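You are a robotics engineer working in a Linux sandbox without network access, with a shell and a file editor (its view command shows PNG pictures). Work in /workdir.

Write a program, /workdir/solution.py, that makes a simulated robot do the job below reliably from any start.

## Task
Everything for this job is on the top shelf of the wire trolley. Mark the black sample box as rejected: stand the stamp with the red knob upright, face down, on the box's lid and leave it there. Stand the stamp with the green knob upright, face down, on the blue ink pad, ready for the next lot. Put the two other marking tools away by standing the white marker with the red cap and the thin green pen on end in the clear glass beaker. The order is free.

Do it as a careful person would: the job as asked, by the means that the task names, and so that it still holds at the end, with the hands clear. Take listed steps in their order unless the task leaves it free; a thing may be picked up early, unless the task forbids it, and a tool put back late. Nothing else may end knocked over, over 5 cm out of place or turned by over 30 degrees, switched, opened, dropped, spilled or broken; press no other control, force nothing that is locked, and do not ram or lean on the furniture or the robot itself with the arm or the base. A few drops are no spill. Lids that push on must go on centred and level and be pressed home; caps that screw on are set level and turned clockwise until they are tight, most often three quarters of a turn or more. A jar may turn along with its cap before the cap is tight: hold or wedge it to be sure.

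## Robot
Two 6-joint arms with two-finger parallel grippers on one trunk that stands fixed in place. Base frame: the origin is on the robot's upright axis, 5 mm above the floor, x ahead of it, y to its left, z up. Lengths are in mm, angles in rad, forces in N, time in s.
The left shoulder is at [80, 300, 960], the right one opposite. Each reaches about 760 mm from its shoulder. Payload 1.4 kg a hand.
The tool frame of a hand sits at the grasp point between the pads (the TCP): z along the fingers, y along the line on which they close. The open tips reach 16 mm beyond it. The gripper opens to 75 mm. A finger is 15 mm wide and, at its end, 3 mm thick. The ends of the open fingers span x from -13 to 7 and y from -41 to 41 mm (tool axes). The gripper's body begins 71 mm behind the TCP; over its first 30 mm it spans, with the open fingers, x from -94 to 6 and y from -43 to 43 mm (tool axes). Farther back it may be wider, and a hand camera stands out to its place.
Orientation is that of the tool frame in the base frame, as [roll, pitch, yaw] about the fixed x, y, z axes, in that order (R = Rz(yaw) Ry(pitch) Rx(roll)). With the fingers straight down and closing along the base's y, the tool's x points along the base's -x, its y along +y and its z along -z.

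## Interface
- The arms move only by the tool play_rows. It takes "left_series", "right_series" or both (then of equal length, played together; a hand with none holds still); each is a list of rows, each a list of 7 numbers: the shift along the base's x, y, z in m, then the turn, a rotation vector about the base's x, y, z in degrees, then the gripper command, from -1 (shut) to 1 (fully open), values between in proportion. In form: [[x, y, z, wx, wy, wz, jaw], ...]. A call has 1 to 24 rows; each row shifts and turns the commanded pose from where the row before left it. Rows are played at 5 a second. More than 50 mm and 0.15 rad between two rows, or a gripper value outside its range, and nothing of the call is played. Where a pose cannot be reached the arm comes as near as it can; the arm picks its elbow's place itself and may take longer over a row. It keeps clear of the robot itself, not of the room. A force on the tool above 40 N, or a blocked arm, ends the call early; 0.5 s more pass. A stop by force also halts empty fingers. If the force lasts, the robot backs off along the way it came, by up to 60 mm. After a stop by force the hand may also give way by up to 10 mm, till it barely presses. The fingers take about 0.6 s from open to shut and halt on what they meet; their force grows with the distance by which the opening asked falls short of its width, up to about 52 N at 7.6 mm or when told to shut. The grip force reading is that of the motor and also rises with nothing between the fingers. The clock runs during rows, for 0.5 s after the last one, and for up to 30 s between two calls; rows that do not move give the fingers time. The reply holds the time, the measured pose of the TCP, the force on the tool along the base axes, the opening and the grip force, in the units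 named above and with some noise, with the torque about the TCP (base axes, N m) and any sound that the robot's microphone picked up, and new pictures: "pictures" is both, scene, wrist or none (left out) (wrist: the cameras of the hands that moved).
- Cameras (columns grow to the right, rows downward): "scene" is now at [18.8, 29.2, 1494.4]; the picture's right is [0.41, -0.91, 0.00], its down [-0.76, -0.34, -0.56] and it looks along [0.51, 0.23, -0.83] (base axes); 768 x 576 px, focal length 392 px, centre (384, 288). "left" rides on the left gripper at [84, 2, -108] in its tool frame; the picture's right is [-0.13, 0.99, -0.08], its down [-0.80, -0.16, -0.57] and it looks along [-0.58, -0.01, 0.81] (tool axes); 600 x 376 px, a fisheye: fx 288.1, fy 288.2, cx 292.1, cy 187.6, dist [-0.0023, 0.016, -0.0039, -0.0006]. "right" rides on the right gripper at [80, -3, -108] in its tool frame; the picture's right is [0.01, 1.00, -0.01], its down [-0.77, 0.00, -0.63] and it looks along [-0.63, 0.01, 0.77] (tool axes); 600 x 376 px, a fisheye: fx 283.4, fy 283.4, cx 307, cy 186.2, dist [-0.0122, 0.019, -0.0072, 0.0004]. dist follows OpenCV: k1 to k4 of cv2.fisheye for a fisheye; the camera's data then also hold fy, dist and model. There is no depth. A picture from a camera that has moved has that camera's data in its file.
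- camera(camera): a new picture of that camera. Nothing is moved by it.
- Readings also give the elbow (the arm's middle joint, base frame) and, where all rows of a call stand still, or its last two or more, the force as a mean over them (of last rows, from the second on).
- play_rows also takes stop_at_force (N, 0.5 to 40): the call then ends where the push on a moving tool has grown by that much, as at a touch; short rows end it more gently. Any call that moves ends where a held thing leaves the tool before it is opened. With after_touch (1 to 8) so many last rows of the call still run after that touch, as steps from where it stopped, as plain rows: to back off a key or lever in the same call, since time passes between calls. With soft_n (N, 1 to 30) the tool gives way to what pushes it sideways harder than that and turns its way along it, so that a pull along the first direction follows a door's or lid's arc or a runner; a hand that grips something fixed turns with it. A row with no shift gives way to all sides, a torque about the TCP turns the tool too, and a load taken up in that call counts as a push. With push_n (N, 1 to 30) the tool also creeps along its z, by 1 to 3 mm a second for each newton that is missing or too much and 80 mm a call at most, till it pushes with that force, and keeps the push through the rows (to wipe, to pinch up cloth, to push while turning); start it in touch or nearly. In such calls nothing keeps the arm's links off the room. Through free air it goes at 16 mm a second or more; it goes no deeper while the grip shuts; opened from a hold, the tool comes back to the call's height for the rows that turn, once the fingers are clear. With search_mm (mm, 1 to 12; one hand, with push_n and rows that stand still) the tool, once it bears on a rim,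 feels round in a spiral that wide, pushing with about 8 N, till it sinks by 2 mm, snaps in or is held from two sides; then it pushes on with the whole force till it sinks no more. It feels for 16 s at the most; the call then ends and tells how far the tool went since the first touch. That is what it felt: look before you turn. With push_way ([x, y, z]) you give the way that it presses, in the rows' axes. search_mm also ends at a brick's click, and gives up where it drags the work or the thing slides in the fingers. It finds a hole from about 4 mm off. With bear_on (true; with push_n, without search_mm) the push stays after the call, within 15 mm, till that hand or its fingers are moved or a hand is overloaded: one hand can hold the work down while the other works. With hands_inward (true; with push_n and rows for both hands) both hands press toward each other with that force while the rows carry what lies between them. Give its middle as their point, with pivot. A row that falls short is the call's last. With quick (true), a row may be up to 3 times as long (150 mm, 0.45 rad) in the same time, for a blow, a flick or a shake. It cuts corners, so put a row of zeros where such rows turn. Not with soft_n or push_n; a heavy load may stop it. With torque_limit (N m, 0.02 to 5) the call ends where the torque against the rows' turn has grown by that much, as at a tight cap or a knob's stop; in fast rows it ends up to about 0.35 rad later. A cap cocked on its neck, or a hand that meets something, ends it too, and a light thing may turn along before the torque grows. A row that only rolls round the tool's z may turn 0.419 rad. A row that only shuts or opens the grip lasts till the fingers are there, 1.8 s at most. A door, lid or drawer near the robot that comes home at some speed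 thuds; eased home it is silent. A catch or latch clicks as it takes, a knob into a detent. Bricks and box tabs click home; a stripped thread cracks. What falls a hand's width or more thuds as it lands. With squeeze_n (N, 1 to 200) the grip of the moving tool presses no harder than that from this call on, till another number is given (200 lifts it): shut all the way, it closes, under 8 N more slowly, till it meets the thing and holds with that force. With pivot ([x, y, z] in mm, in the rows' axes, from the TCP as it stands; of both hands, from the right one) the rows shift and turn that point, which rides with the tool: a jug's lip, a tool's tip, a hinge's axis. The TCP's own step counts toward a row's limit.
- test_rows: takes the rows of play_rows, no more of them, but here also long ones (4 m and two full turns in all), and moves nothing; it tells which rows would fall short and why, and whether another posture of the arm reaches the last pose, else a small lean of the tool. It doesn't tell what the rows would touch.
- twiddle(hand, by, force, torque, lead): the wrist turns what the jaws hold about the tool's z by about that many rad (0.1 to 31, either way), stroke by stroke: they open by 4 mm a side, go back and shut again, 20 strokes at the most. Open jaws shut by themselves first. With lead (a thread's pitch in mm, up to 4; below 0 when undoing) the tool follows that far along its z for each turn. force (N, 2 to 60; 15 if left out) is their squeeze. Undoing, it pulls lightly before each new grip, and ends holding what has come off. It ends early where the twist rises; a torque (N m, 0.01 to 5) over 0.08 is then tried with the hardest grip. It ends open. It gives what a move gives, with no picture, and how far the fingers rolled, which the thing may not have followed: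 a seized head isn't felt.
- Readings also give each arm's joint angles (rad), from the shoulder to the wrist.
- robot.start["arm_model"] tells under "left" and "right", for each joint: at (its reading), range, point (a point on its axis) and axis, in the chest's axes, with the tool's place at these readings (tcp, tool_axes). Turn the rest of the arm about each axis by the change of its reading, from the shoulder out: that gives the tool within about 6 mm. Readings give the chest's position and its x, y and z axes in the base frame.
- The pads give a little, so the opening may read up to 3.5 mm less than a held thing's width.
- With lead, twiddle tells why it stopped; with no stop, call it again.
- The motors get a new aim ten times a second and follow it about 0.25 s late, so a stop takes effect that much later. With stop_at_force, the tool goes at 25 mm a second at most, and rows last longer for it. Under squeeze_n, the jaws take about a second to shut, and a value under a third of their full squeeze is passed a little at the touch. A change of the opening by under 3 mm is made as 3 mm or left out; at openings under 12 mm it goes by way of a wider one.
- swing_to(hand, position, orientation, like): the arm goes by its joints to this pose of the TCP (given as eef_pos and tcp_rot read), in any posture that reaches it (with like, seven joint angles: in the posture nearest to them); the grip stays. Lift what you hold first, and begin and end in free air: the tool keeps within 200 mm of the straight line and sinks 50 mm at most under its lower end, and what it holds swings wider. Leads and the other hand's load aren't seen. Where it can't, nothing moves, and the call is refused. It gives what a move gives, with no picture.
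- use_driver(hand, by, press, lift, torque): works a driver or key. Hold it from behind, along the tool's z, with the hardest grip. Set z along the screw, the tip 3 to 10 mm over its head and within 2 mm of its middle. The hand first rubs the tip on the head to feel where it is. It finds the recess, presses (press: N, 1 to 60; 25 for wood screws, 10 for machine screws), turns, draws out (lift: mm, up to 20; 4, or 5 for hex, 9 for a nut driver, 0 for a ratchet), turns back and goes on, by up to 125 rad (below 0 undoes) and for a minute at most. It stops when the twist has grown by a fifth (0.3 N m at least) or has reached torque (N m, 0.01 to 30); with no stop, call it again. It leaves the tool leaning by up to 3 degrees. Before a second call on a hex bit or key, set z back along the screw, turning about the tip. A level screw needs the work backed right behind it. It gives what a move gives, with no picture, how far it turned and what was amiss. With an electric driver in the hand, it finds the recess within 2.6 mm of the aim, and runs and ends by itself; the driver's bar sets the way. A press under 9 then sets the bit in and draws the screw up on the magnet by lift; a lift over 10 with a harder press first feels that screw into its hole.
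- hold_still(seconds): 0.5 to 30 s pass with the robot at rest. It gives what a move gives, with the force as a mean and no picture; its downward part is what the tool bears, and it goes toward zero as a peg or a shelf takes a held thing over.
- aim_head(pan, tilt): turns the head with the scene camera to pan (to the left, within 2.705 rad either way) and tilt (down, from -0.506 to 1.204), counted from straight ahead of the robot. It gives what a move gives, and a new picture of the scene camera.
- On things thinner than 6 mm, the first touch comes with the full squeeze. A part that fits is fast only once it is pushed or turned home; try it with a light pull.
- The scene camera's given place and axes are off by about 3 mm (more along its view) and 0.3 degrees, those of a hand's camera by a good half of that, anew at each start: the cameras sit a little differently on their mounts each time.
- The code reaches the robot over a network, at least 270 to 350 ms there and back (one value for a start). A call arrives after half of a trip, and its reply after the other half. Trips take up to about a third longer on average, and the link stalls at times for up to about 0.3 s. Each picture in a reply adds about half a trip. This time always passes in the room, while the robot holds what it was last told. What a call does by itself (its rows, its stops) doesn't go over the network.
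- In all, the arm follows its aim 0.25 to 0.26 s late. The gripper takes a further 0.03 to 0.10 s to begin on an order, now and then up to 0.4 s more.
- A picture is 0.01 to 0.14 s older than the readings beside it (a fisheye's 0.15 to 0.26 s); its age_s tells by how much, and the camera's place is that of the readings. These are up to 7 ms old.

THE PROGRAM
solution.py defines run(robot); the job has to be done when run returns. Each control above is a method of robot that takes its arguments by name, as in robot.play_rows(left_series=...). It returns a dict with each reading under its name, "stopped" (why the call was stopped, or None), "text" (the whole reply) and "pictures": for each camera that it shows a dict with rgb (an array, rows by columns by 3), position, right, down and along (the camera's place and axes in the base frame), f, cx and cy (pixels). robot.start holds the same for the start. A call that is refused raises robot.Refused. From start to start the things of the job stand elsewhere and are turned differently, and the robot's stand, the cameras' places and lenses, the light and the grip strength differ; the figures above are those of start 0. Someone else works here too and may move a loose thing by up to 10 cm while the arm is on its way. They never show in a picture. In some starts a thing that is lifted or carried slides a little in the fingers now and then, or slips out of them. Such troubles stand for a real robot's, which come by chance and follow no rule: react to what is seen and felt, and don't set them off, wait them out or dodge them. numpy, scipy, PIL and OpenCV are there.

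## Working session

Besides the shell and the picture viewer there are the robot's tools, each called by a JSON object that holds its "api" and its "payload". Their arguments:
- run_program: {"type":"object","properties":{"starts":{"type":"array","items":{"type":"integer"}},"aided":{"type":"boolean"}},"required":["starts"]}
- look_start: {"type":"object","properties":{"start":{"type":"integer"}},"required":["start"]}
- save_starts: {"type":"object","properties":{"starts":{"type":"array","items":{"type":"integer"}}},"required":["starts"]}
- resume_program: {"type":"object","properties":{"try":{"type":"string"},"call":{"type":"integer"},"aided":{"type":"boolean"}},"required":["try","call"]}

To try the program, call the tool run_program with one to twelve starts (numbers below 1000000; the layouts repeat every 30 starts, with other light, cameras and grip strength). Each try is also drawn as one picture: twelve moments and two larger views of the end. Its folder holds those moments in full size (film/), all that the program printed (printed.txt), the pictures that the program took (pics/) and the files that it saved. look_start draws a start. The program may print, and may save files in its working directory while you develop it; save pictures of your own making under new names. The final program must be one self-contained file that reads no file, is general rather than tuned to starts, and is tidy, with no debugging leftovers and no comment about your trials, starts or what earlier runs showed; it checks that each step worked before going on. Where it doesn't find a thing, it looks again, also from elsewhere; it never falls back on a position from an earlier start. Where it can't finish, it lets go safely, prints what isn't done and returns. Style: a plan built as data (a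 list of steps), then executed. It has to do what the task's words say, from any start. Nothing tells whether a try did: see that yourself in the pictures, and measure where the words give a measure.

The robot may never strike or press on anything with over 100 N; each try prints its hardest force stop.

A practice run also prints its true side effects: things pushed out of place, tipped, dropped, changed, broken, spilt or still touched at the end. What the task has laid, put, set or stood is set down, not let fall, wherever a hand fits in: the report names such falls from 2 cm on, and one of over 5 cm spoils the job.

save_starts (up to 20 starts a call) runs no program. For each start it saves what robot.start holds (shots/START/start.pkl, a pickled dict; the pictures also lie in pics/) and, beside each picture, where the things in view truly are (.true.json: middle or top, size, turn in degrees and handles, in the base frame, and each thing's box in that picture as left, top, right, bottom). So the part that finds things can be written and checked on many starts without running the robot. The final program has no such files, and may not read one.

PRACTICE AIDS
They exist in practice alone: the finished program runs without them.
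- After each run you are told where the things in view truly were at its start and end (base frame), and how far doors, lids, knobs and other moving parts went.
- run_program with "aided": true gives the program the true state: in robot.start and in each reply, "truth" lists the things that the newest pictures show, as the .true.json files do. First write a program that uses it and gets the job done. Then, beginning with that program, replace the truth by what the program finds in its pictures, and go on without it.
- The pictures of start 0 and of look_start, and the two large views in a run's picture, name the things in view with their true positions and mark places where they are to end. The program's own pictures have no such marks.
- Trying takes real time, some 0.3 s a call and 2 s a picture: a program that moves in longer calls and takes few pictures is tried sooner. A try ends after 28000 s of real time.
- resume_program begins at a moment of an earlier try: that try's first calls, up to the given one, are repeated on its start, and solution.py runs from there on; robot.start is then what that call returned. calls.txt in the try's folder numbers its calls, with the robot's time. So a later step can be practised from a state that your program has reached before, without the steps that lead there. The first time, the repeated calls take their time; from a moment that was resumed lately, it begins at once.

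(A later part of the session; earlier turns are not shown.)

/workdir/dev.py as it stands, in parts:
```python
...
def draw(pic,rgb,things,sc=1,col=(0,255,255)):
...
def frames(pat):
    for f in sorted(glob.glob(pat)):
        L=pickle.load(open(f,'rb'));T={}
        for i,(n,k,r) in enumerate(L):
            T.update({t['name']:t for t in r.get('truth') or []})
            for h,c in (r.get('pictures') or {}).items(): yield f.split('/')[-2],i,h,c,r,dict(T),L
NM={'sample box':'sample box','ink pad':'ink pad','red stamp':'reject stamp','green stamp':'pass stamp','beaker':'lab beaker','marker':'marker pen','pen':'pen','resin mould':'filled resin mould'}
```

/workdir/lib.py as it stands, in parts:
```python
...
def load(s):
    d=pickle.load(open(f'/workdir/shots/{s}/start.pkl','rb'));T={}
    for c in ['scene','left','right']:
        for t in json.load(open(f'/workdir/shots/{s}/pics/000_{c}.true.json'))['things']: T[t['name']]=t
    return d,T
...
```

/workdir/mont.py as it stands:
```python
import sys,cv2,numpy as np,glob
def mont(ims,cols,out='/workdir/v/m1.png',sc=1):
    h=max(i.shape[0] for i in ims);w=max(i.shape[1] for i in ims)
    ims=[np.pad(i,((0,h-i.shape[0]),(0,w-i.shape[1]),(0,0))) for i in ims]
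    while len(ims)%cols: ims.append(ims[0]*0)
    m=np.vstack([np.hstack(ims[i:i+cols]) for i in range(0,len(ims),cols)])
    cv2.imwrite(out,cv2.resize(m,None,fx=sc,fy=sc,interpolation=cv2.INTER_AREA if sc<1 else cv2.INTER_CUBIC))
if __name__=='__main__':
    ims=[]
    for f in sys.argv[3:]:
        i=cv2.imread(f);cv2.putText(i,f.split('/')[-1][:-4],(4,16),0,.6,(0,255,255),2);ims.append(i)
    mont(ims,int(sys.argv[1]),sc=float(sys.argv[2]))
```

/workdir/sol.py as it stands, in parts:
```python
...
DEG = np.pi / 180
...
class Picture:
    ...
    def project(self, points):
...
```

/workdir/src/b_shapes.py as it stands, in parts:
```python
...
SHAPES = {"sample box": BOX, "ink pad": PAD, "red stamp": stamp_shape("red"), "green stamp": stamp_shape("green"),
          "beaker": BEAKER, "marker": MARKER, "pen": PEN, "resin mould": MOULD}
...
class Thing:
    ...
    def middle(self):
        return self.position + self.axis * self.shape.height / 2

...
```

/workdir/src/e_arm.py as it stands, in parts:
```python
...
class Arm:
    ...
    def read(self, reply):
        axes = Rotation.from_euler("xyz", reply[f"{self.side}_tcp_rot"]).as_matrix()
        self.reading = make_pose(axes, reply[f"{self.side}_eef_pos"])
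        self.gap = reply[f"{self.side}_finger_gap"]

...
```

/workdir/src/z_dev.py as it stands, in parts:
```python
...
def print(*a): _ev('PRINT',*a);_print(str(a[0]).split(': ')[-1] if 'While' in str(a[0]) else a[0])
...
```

View /workdir/runs/007_start0/film.png

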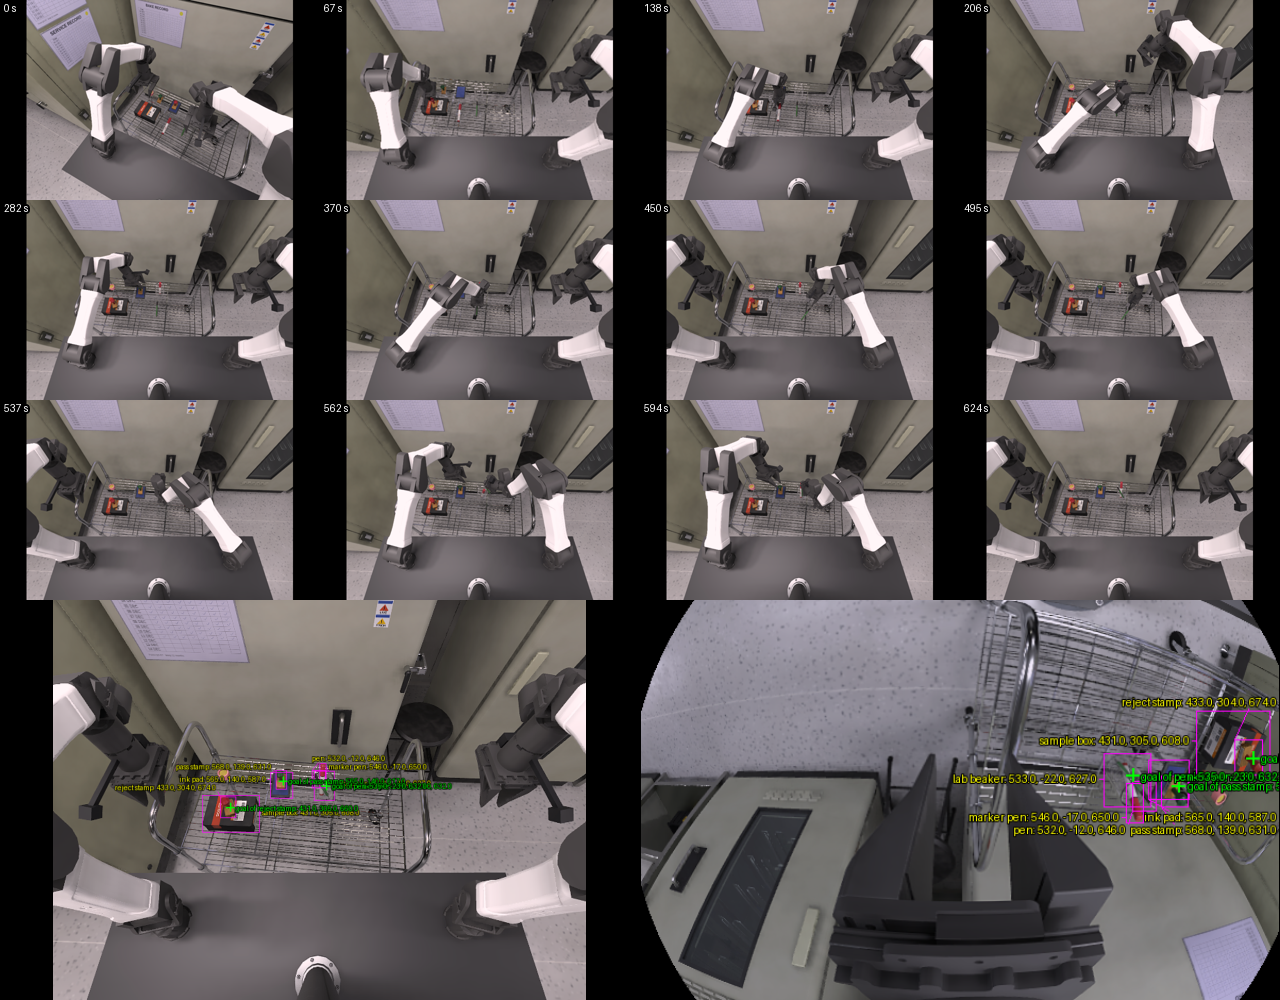

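```bash
cd /workdir && cat >> dev.py <<'E'
def load2(run):
    d=glob.glob(f'/workdir/runs/{run}*')[0] if not os.path.isdir(f'/workdir/runs/{run}') else f'/workdir/runs/{run}'
    L,S=pickle.load(open(d+'/log2.pkl','rb'));return d,L,S
def rgb_of(d,i,h): return cv2.imread(f'{d}/pics/{i:03d}_{h}.png')[...,::-1].copy()
def snap(d,L,s):
    i,h,pose,screens,th=s;c=dict(L[i][2]['pictures'][h],rgb=rgb_of(d,i,h));p=Picture(c);p.pose=pose;p.screens=screens
    return p,c['rgb'],{n:Thing(n,SHAPES[n],*v) for n,v in th.items() if v[0] is not None}
def show(run,idx,focus=None,cols=3,half=80,sc=2.5):
    d,L,S=load2(run);ims=[]
    for s in S:
        if s[0] in idx:
            p,rgb,th=snap(d,L,s)
            if focus:
                k=sc*(2 if s[1]=='scene' else 1);im=draw(p,rgb,list(th.values()),k);u=(p.project(th[focus].middle)*k).astype(int).clip(0,np.array(im.shape[1::-1]));r=int(half*sc)
                im=np.pad(im,((r,r),(r,r),(0,0)))[u[1]:u[1]+2*r,u[0]:u[0]+2*r].copy()
            else: im=draw(p,rgb,list(th.values()),1);im=im[100:476,84:684].copy() if s[1]=='scene' else im
            cv2.putText(im,f'{s[0]}{s[1][0]}',(4,16),0,.6,(0,255,255),2);ims.append(im)
    mont(ims,cols)
def tr(r,n): return next((t for t in r.get('truth') or [] if t['name']==NM[n]),None)
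E
sed -n '151,400p' runs/007_start0/ev.txt | grep -v -e fix -e settle -e look -e sight | sed 's/  */ /g; s/\[ /[/g; s/While.*: //' | cut -c1-90 | grep -v -e 'INSPECT' -e '290. ' | paste -sd'|' ; python3 - <<'E'
from dev import *
d,L,S=load2('007')
for i in (39,40,41,71,72,73): r=L[i][2];print(i,r['left_eef_pos'],r['left_force'],r['stopped'][:18])
for s in S:
    if s[0] in(20,27,31,35,44,53,57,64,76):
        n='red stamp' if s[0]<50 else 'green stamp';t=tr(L[s[0]][2],n);P=s[4][n][0];print(s[0],(P@[0,0,37,1])[:3].round(1)-t['centre'],t.get('tilt'),np.arccos(P[2,2]).round(3)/DEG)
show('007',(27,31,35,44,45,50),'red stamp')
E
```

```text
159 lower 1 [6.3 -6.8 -0.5] [-2.9 -2.9 0.1]|160 fingers l 42 42.3|169 travel l [529. 52. 805.] y80 t-19|172 travel l [532. 114. 745.] y80 t-19|176 travel l [548. 274. 696.] y-100 t-19|180 travel r [541. -132. 719.] y100 t0|184 travel l [386. 23. 709.] y-80 t-10|187 travel l [364. 255. 704.] y-80 t-10|190 travel l [387. -99. 709.] y59 t-10|192 PRINT the marker is nowhere to be seen.|192 CARRY_OUT stand the pen in the beaker|194 PICK_UP |195 fingers l 34 33.8|196 travel l [429. 19. 663.] y-2 t15|206 PRINT the hand did not touch down where it should.|208 PICK_UP |209 fingers l 34 33.8|210 travel l [431. 18. 663.] y-2 t15|219 lower 3 [1.4 -1.9 3.3] [-0. 0.1 -0. ]|220 fingers l 0 8.7|223 SET_DOWN |224 travel l [392. -48. 627.] y-35 t14|230 lower 1 [-1.3 0.8 0.1] [0.3 0.5 0. ]|231 fingers l 34 33.8|236 PICK_UP |237 fingers r 34 34.0|238 travel r [426. -70. 663.] y-35 t-15|250 PRINT the hand did not touch down where it should.|252 PICK_UP |253 fingers r 34 34.0|254 travel r [426. -71. 663.] y-35 t-15|261 lower 1 [0.9 0.8 1.8] [-0. 0.6 -0.2]|262 fingers r 0 8.5|265 SET_DOWN |266 travel l [594. 172. 880.] y-40 t29|270 travel r [567. 5. 824.] y0 t70|288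 PRINT the hand did not get to its place.|290 SET_DOWN |291 travel l [537. 138. 945.] y-80 t29|294 PRINT the arm was held up on its way.|297 travel l [530. 95. 805.] y80 t-19|299 SET_DOWN |300 travel l [458. 134. 880.] y59 t-19|303 travel r [529. -27. 825.] y29 t65|326 lower 3 [1.2 0.6 7.3] [0.3 -0.4 -0. ]|327 fingers r 34 34.5|331 PICK_UP |331 PRINT no hand can bring the pen to its place.|335 CARRY_OUT stand the red stamp on the sample box|335 CARRY_OUT stand the green stamp on the ink pad|335 CARRY_OUT stand the marker in the beaker|335 CARRY_OUT stand the pen in the beaker|335 PICK_UP |335 PRINT no hand can bring the pen to its place.|336 PRINT Not done: stand the pen in the beaker.|336 END cpu 137 t 621.9
39 [439.6, 303.9, 702.1] [0.2, -1.2, -1.2] stopped in row 2 (
40 [440.1, 303.7, 701.9] [-0.1, 0.6, 0.4] stopped in row 3 (
41 [440.3, 304.4, 702.0] [-0.1, 0.5, 2.0] stopped in row 3 (
71 [567.3, 129.4, 673.1] [2.4, -0.4, -0.9] stopped in row 3 (
72 [567.9, 129.8, 672.9] [2.0, -1.5, -0.6] stopped in row 3 (
73 [567.7, 129.6, 672.9] [-1.0, 0.4, -0.8] stopped in row 2 (
20 [4.3 8.9 1. ] 0 0.0
27 [3.8 9.4 2.7] 1 0.7448451336700701
31 [0.3 9.6 4.1] 0 2.521014298575622
35 [-1.9  9.3  6.7] 3 2.6929016371148693
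44 [ 3.6  9.7 -0.8] 0 0.0
53 [3.  9.5 1. ] 0 0.0
57 [ 3.9  9.3 -0.1] 2 2.0053522829578814
64 [5.8 8.6 3. ] 1 0.2291831180523293
76 [7.5 7.7 1. ] 0 0.0[ WARN:0@0.262] global loadsave.cpp:275 findDecoder imread_('/workdir/runs/007_start0/pics/027_left.png'): can't open/read file: check file path/integrity
Traceback (most recent call last):
  File "<stdin>", line 7, in <module>
  File "/workdir/dev.py", line 47, in show
    p,rgb,th=snap(d,L,s)
             ~~~~^^^^^^^
  File "/workdir/dev.py", line 41, in snap
    i,h,pose,screens,th=s;c=dict(L[i][2]['pictures'][h],rgb=rgb_of(d,i,h));p=Picture(c);p.pose=pose;p.screens=screens
                                                            ~~~~~~^^^^^^^
  File "/workdir/dev.py", line 39, in rgb_of
    def rgb_of(d,i,h): return cv2.imread(f'{d}/pics/{i:03d}_{h}.png')[...,::-1].copy()
                              ~~~~~~~~~~~~~~~~~~~~~~~~~~~~~~~~~~~~~~~^^^^^^^^^^
TypeError: 'NoneType' object is not subscriptable
```

View /workdir/v/m1.png

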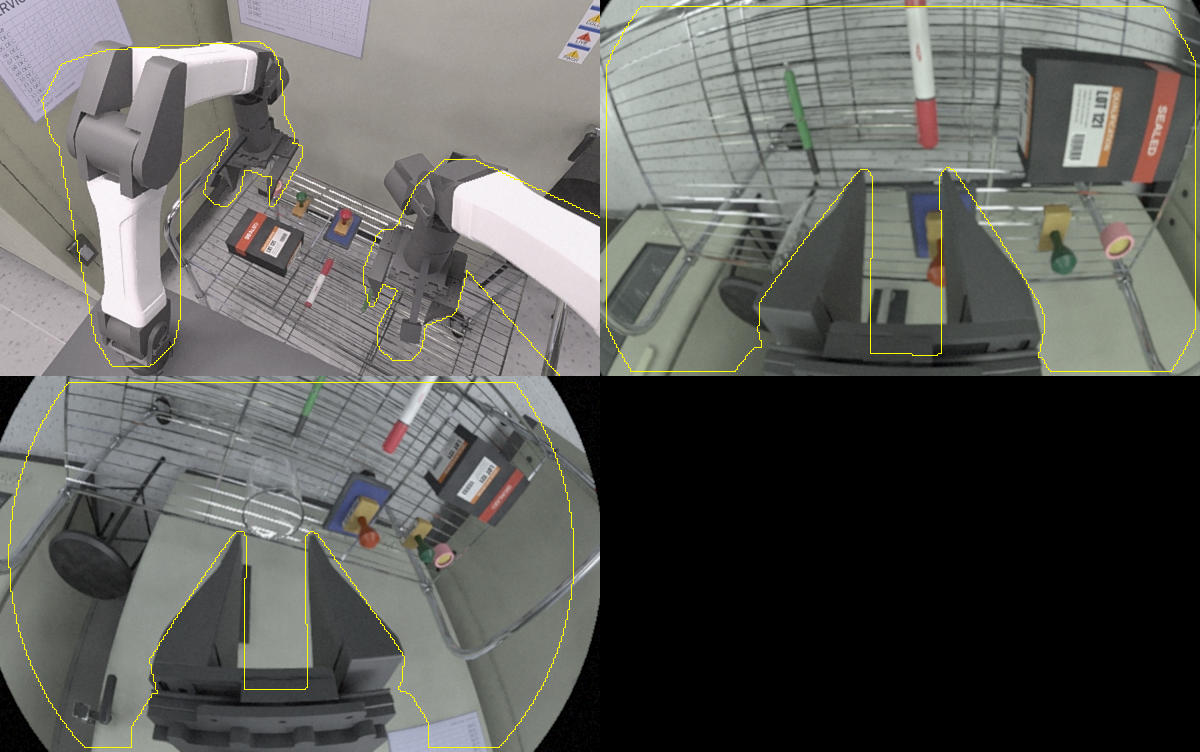

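```bash
cd /workdir && ls runs/007_start0/pics/*.png | wc -l; ls runs/007_start0/pics | grep png | head -24 | paste -sd' '; python3 - <<'E'
from dev import *
d,L,S=load2('007')
print(sum(len(r['pictures']) for n,k,r in L))
prev=None
for i,(n,k,r) in enumerate(L):
    if 'stop_at_force' in k:
        h='left' if 'left_series' in k else 'right'
        print(i,h[0],len(k[h+'_series']),prev[h+'_force'],'->',r[h+'_force'],(np.array(r[h+'_eef_pos'])-prev[h+'_eef_pos']).round(1),str(r['stopped'])[11:18])
    if 'left_eef_pos' in r: prev=r
for i in (35,44,64,76): print(i,tr(L[i][2],'red stamp' if i<50 else 'green stamp')['centre'])
print(L[39][2]['text'][:900])
E
```

```text
152
000_left.png 000_right.png 000_scene.png 004_scene.png 005_scene.png 006_scene.png 012_left.png 013_scene.png 016_left.png 017_scene.png 024_left.png 025_scene.png 032_left.png 033_scene.png 037_left.png 038_scene.png 041_left.png 042_scene.png 052_left.png 053_scene.png 058_left.png 059_scene.png 062_left.png 063_scene.png
152
39 l 8 [-5.8, -0.4, 1.9] -> [0.2, -1.2, -1.2] [-0.4 -0.1 -1.6] row 2 (
40 l 8 [0.2, -1.2, -1.2] -> [-0.1, 0.6, 0.4] [ 0.5 -0.2 -0.2] row 3 (
41 l 8 [-0.1, 0.6, 0.4] -> [-0.1, 0.5, 2.0] [0.2 0.7 0.1] row 3 (
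71 l 9 [7.4, -3.2, -3.5] -> [2.4, -0.4, -0.9] [-0.8  0.  -1.7] row 3 (
72 l 9 [2.4, -0.4, -0.9] -> [2.0, -1.5, -0.6] [ 0.6  0.4 -0.2] row 3 (
73 l 8 [2.0, -1.5, -0.6] -> [-1.0, 0.4, -0.8] [-0.2 -0.2  0. ] row 2 (
87 l 11 [-6.7, 2.4, 4.2] -> [4.1, -1.9, -0.1] [ -0.2  -0.3 -19.9] row 7 (
159 l 9 [1.5, -1.5, -1.6] -> [1.1, -0.7, -1.5] [  4.6  -5.8 -17.1] row 9 (
204 l 11 [-2.0, 0.6, 2.2] -> [1.1, -0.4, -1.1] [-1.1  0.4 -4.5] row 2 (
205 l 10 [1.1, -0.4, -1.1] -> [1.1, -1.3, -1.0] [ 0.5 -0.6 -0.2] row 3 (
206 l 10 [1.1, -1.3, -1.0] -> [1.8, -0.7, -0.4] [ 0.7 -0.1 -1.2] row 2 (
217 l 11 [-3.3, 4.1, 3.1] -> [1.6, -0.6, 0.3] [  0.1  -2.3 -19.3] row 7 (
218 l 7 [1.6, -0.6, 0.3] -> [0.1, -1.3, -0.3] [ 0.1 -0.1  0. ] row 2 (
219 l 7 [0.1, -1.3, -0.3] -> [-0.1, 0.4, 0.6] [-0.2  0.   0.1] row 4 (
230 l 11 [-2.5, 4.5, 2.2] -> [0.4, -0.4, 0.0] [  0.3   0.8 -24.7] row 8 (
248 r 11 [2.3, 1.2, -2.1] -> [3.1, 1.1, -1.3] [-2.  -1.2 -2.1] row 2 (
249 r 10 [3.1, 1.1, -1.3] -> [2.4, 0.7, -0.8] [ 0.1  0.2 -2.1] row 3 (
250 r 10 [2.4, 0.7, -0.8] -> [2.1, 0.8, -0.6] [ 0.2  0.9 -0.5] row 3 (
261 r 11 [-5.1, -2.8, 3.6] -> [6.2, 0.4, -1.1] [  0.    0.4 -19.7] row 8 (
324 r 9 [3.2, 1.1, -3.5] -> [0.8, -0.1, -1.9] [ 1.5  1.1 -0.3] row 4 (
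325 r 9 [0.8, -0.1, -1.9] -> [1.2, 0.4, -1.3] [ 0.4 -0.2 -2.4] row 3 (
326 r 9 [1.2, 0.4, -1.3] -> [1.5, 0.7, -2.0] [-0.7 -0.3 -4.9] row 3 (
35 [432.0, 305.0, 681.0]
44 [433.0, 304.0, 674.0]
64 [567.0, 138.0, 643.0]
76 [568.0, 139.0, 631.0]
t: 65.2
left_eef_pos: [439.6, 303.9, 702.1]
left_tcp_rot: [3.11, 0.221, -3.088]
left_force: [0.2, -1.2, -1.2]
left_torque: [0.0, -0.02, 0.04]
left_finger_gap: 29.0
left_gripper_force: 30.3
left_joint angles: [0.002, 0.81, 0.0, 1.892, 0.22, 1.614, 0.056]
left_elbow: [271.1, 299.0, 1142.1]
right_eef_pos: [292.9, -369.5, 968.8]
right_tcp_rot: [-3.141, 0.0, 3.14]
right_force: [-0.5, 0.0, -1.7]
right_torque: [-0.03, 0.04, 0.05]
right_finger_gap: 75.0
right_gripper_force: 0.0
right_joint angles: [-0.246, 0.052, 0.0, 1.817, 1.272, 1.571, -0.244]
right_elbow: [92.7, -308.1, 1224.1]
left joints allow a turn about the tool's z of: [2.094, -2.094]
chest position: [0.0, -0.0, 959.9]
chest axes: [[1.0, 0.0, 0.0], [0.0, 1.0, 0.0], [0.0, 0.0, 1.0]]
head pan, tilt: [0.002, 1.079]
stopped in row 2 (left hand): the force on the tool changed by as much as was asked; the commanded pose now lies on the row's
```

```bash
cd /workdir && python3 - <<'E'
s=open('dev.py').read()
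s=s.replace("""'rb'));return d,L,S
def rgb_of(d,i,h): return cv2.imread(f'{d}/pics/{i:03d}_{h}.png')[...,::-1].copy()""","""'rb'))
    for h in('scene','left','right'):
        FILES.update(zip([(d,i,h) for i,x in enumerate(L) if h in x[2]['pictures']],sorted(glob.glob(f'{d}/pics/*_{h}.png'))))
    return d,L,S
FILES={}
def rgb_of(d,i,h): return cv2.imread(FILES[d,i,h])[...,::-1].copy()""")
open('dev.py','w').write(s)
E
python3 - <<'E'
from dev import *
show('007',(27,35,44),'red stamp',half=100,sc=2);a=cv2.imread('v/m1.png')
show('007',(13,106,123),'green stamp',half=66,sc=3);b=cv2.imread('v/m1.png')
show('007',(162,163,164),'beaker',half=80,sc=2.5);c=cv2.imread('v/m1.png')
mont([a,b,c],1)
E
```

```text
(no output)
```

View /workdir/v/m1.png

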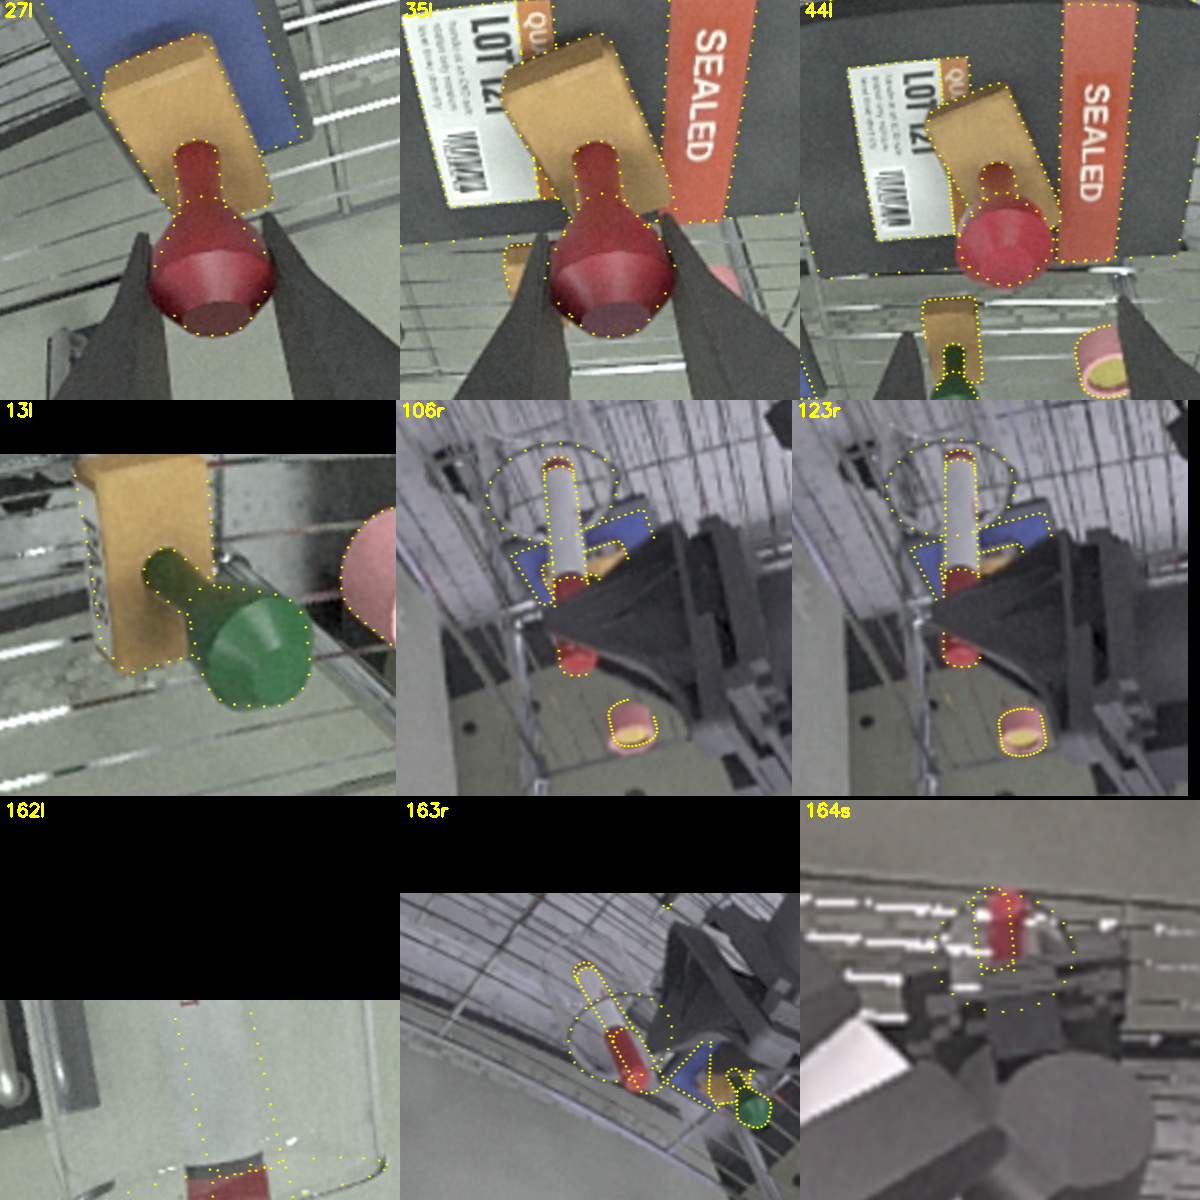

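```bash
cd /workdir && awk '$1>=263 && $1<=296' runs/007_start0/ev.txt | grep -v -e 'fix l' | sed 's/  */ /g; s/\[ /[/g; s/sam.*rim//' | cut -c1-330; python3 - <<'E'
from dev import *
d,L,S=load2('007')
for s in S:
    if 266<s[0]<294 and s[1]=='left':
        print(s[0],*[(n[:3],Thing(n,SHAPES[n],s[4][n][0]).middle.round(),(tr(L[s[0]][2],n) or {}).get('centre')) for n in('pen','beaker','marker')])
show('007',[s[0] for s in S if 270<s[0]<290 and s[1]!='scene'],cols=2)
E
```

```text
264 fix r [-0.2 -0.1 -0.3] [-0.1 0. -0. ] hold [0. -0.1 1.4] [-0.4 2.5 -0.2]
265 look  ['10@1', '27@10']
265 SET_DOWN 
266 travel l [594. 172. 880.] y-40 t29
268 sight [0.4 0.8 3.5] [0. -0. 0.1]
268 look  ['24@8', '26@10']
270 travel r [567. 5. 824.] y0 t70
271 settle 1 [0.1 0.4 -0.8] [-0.1 0.1 0.4]
272 fix r [0.2 0.1 0.2] [-0. 0. 0.] hold [-0.9 -0. -0.1] [-0.1 1.5 0.2]
274 sight [-4.1 1.7 -5.9] [-1. 2.5 0. ]
274 look  ['-15@169', '32@0', '3@127']
278 settle 4 [-0.3 -1. -2.8] [-0.3 0.2 -0.2]
280 settle 2 [1.1 -0.3 0.4] [0.1 -0.1 -0. ]
281 fix r [0.3 0.6 0. ] [0.1 -0. 0. ] hold [-0.5 0.2 0.8] [-0.1 3.2 -0.6]
283 sight [-1.6 1.5 -2.7] [-1.1 2.8 0. ]
283 look  ['-8@67', '32@0', '0@119']
288 PRINT While trying to stand the pen in the beaker: the hand did not get to its place.
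289 travel l [290. 370. 970.] y0 t0
290 look  ['2@109']
290 SET_DOWN 
291 travel l [537. 138. 945.] y-80 t29
293 sight [0. 0. 0.] [0. 0. 0.]
293 look  ['10@5', '0@99']
294 PRINT While trying to stand the pen in the beaker: the arm was held up on its way.
295 travel l [290. 370. 970.] y0 t0
296 look  ['0@109']
296 INSPECT [567.44221885 1.02817323 676. ]
267 ('pen', array([388., -46., 606.]), [385.0, -54.0, 603.0]) ('bea', array([564.,  -3., 628.]), [559.0, -8.0, 627.0]) ('mar', array([564.,   2., 652.]), [561.0, -10.0, 651.0])
273 ('pen', array([576.,   7., 774.]), [574.0, -2.0, 767.0]) ('bea', array([564.,  -3., 628.]), [559.0, -8.0, 627.0]) ('mar', array([564.,   2., 652.]), [559.0, -12.0, 652.0])
282 ('pen', array([581.,   6., 723.]), [579.0, -1.0, 719.0]) ('bea', array([564.,  -3., 628.]), [559.0, -8.0, 627.0]) ('mar', array([564.,   2., 652.]), [559.0, -11.0, 652.0])
292 ('pen', array([590.,  11., 683.]), [591.0, 2.0, 684.0]) ('bea', array([567.,   1., 628.]), [564.0, -4.0, 627.0]) ('mar', array([564.,   2., 652.]), [568.0, -8.0, 651.0])
```

View /workdir/v/m1.png

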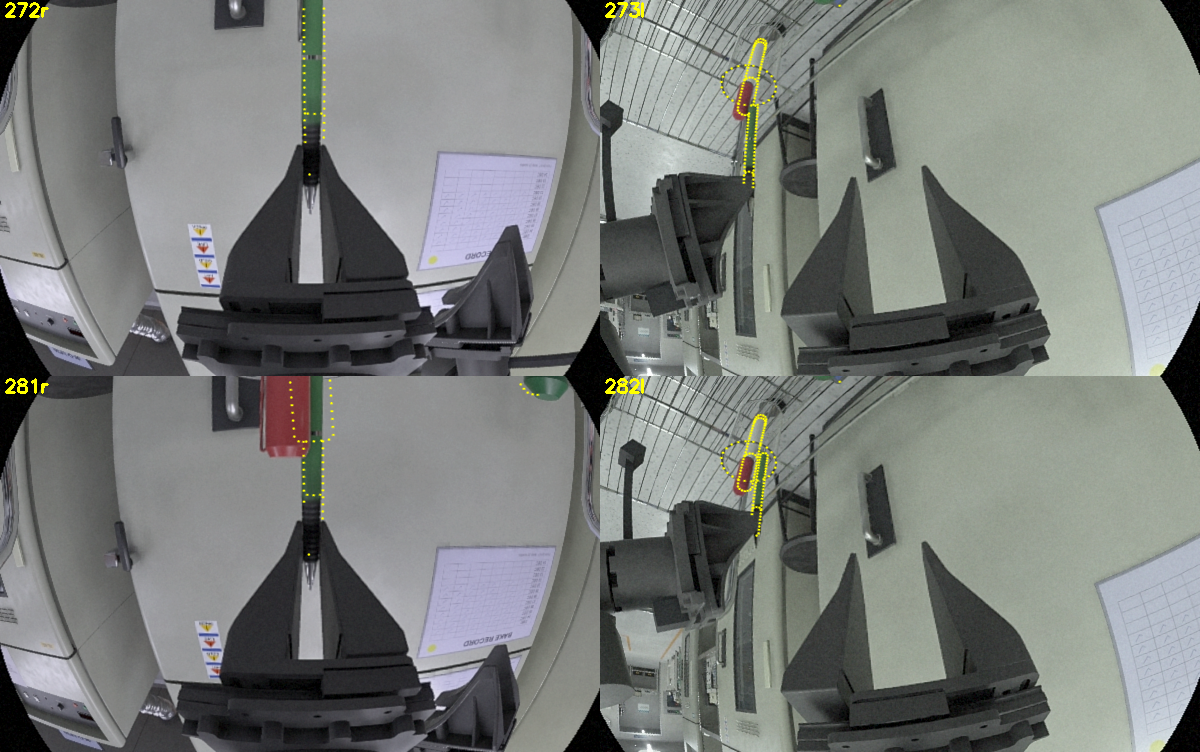

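```bash
cd /workdir && sed -n '37,41p' runs/007_start0/calls.txt | cut -c1-150; cat > solution.py <<'E'
import numpy as np
def run(robot):
    h='left';last=[robot.start]
    def go(n,dz=0,**k):
        r=robot.play_rows(**{h+'_series':[[0,0,dz/n/1000,0,0,0,-1]]*n},**k)
        p=last[0];last[0]=r
        print(n,dz,k.get('push_n'),(np.array(r[h+'_eef_pos'])-p[h+'_eef_pos']).round(1),r[h+'_eef_pos'][2],r[h+'_force'],round(r['t']-p['t'],1),r['stopped'],[(a,str(b)[:150]) for a,b in r.items() if a not in robot.start])
    P=dict(push_way=[0,0,-1])
    go(12,push_n=2,**P);go(2)
    go(4,70);go(5,push_n=2,**P);go(5,push_n=2,**P);go(20,push_n=2,**P)
    go(4,70);go(5,push_n=1,**P);go(10,-30,push_n=1,**P);go(10,-30,push_n=1,**P);go(2,10)
E
```

```text
37 62.7 s play_rows
38 63.8 s play_rows
39 65.2 s play_rows
40 66.7 s play_rows
41 68.2 s play_rows
```

{"api": "resume_program", "payload": {"try": "007_start0", "call": 38}}

```text
start 0: the program ran to its end; ended at 90 s after 11 calls; force stops 0; side effects: reject stamp is still touched; picture: runs/008_start0/film.png
truly, at the start (base frame, mm): reject stamp middle [565.0, 140.0, 631.0], turned -2.0 degrees; sample box middle [431.0, 305.0, 608.0], turned -2.0 degrees; pass stamp middle [578.0, 270.0, 617.0], turned -2.0 degrees; ink pad middle [565.0, 140.0, 587.0], turned -2.0 degrees; marker pen middle [394.0, 137.0, 589.0], turned -2.0 degrees; lab beaker middle [549.0, 1.0, 627.0], turned -2.0 degrees; pen middle [432.0, 13.0, 585.0], turned -2.0 degrees; filled resin mould middle [608.0, 367.0, 593.0], turned -2.0 degrees
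truly, at the end (base frame, mm): reject stamp middle [439.0, 304.0, 675.0], turned 18.0 degrees; sample box middle [432.0, 305.0, 608.0], turned -2.0 degrees; pass stamp middle [578.0, 270.0, 617.0], turned -2.0 degrees; ink pad middle [565.0, 140.0, 587.0], turned -2.0 degrees; marker pen middle [394.0, 137.0, 589.0], turned -2.0 degrees; lab beaker middle [549.0, 1.0, 627.0], turned -2.0 degrees; pen middle [432.0, 13.0, 585.0], turned -2.0 degrees; filled resin mould middle [608.0, 367.0, 593.0], turned -2.0 degrees; wire trolley middle [477.0, 69.0, 450.0], turned -6.0 degrees
truly, parts that move: bake oven door turns from 0 (shut) to 100 (open) degrees: 0 at the start, 0 to 0 on the way, 0 at the end
12 0 2 [ 0.8  0.3 -3. ] 700.5 [-3.2, 0.6, 5.4] 3.4 None [('left_mean force', '[-3.95, -0.33, 4.08]'), ('right_mean force', '[3.26, -0.23, 0.93]')]
2 0 None [0.1 0.  0. ] 700.5 [-2.3, -0.8, 4.5] 1.3 None [('left_mean force', '[-3.48, -0.12, 4.23]'), ('right_mean force', '[3.41, -0.54, 0.9]')]
4 70 None [-5.7  0.3 56.5] 757.0 [0.1, 0.6, -2.6] 1.7 None []
5 0 2 [ 5.6 -0.2 -0.7] 756.3 [0.4, 0.2, 1.1] 1.9 None [('left_mean force', '[-0.42, -0.27, 0.68]'), ('right_mean force', '[3.28, -0.38, 1.19]')]
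5 0 2 [  1.2   0.  -11.4] 744.9 [0.0, -0.6, 1.8] 1.9 None [('left_mean force', '[-1.7, -0.36, 2.87]'), ('right_mean force', '[3.28, -0.41, 1.15]')]
20 0 2 [ -0.5  -0.2 -44.2] 700.7 [-1.9, -0.7, 3.6] 4.9 None [('left_mean force', '[-1.52, -0.19, 3.28]'), ('right_mean force', '[3.33, -0.43, 0.88]')]
4 70 None [-7.5 -0.1 56.1] 756.8 [0.8, 0.3, -4.9] 1.7 None []
5 0 1 [ 1.2  0.1 -0.3] 756.5 [-0.4, -0.1, -1.0] 1.9 None [('left_mean force', '[-0.8, -0.52, -0.7]'), ('right_mean force', '[3.37, -0.48, 0.97]')]
10 -30 1 [  6.5  -0.8 -35.9] 720.6 [-5.0, 0.1, 2.7] 3.0 None []
10 -30 1 [  0.    0.8 -21.6] 699.0 [-5.2, -0.5, 9.2] 2.9 None []
2 10 None [ 0.2 -0.5  1.1] 700.1 [-1.2, -0.5, 3.3] 1.4 None []
```

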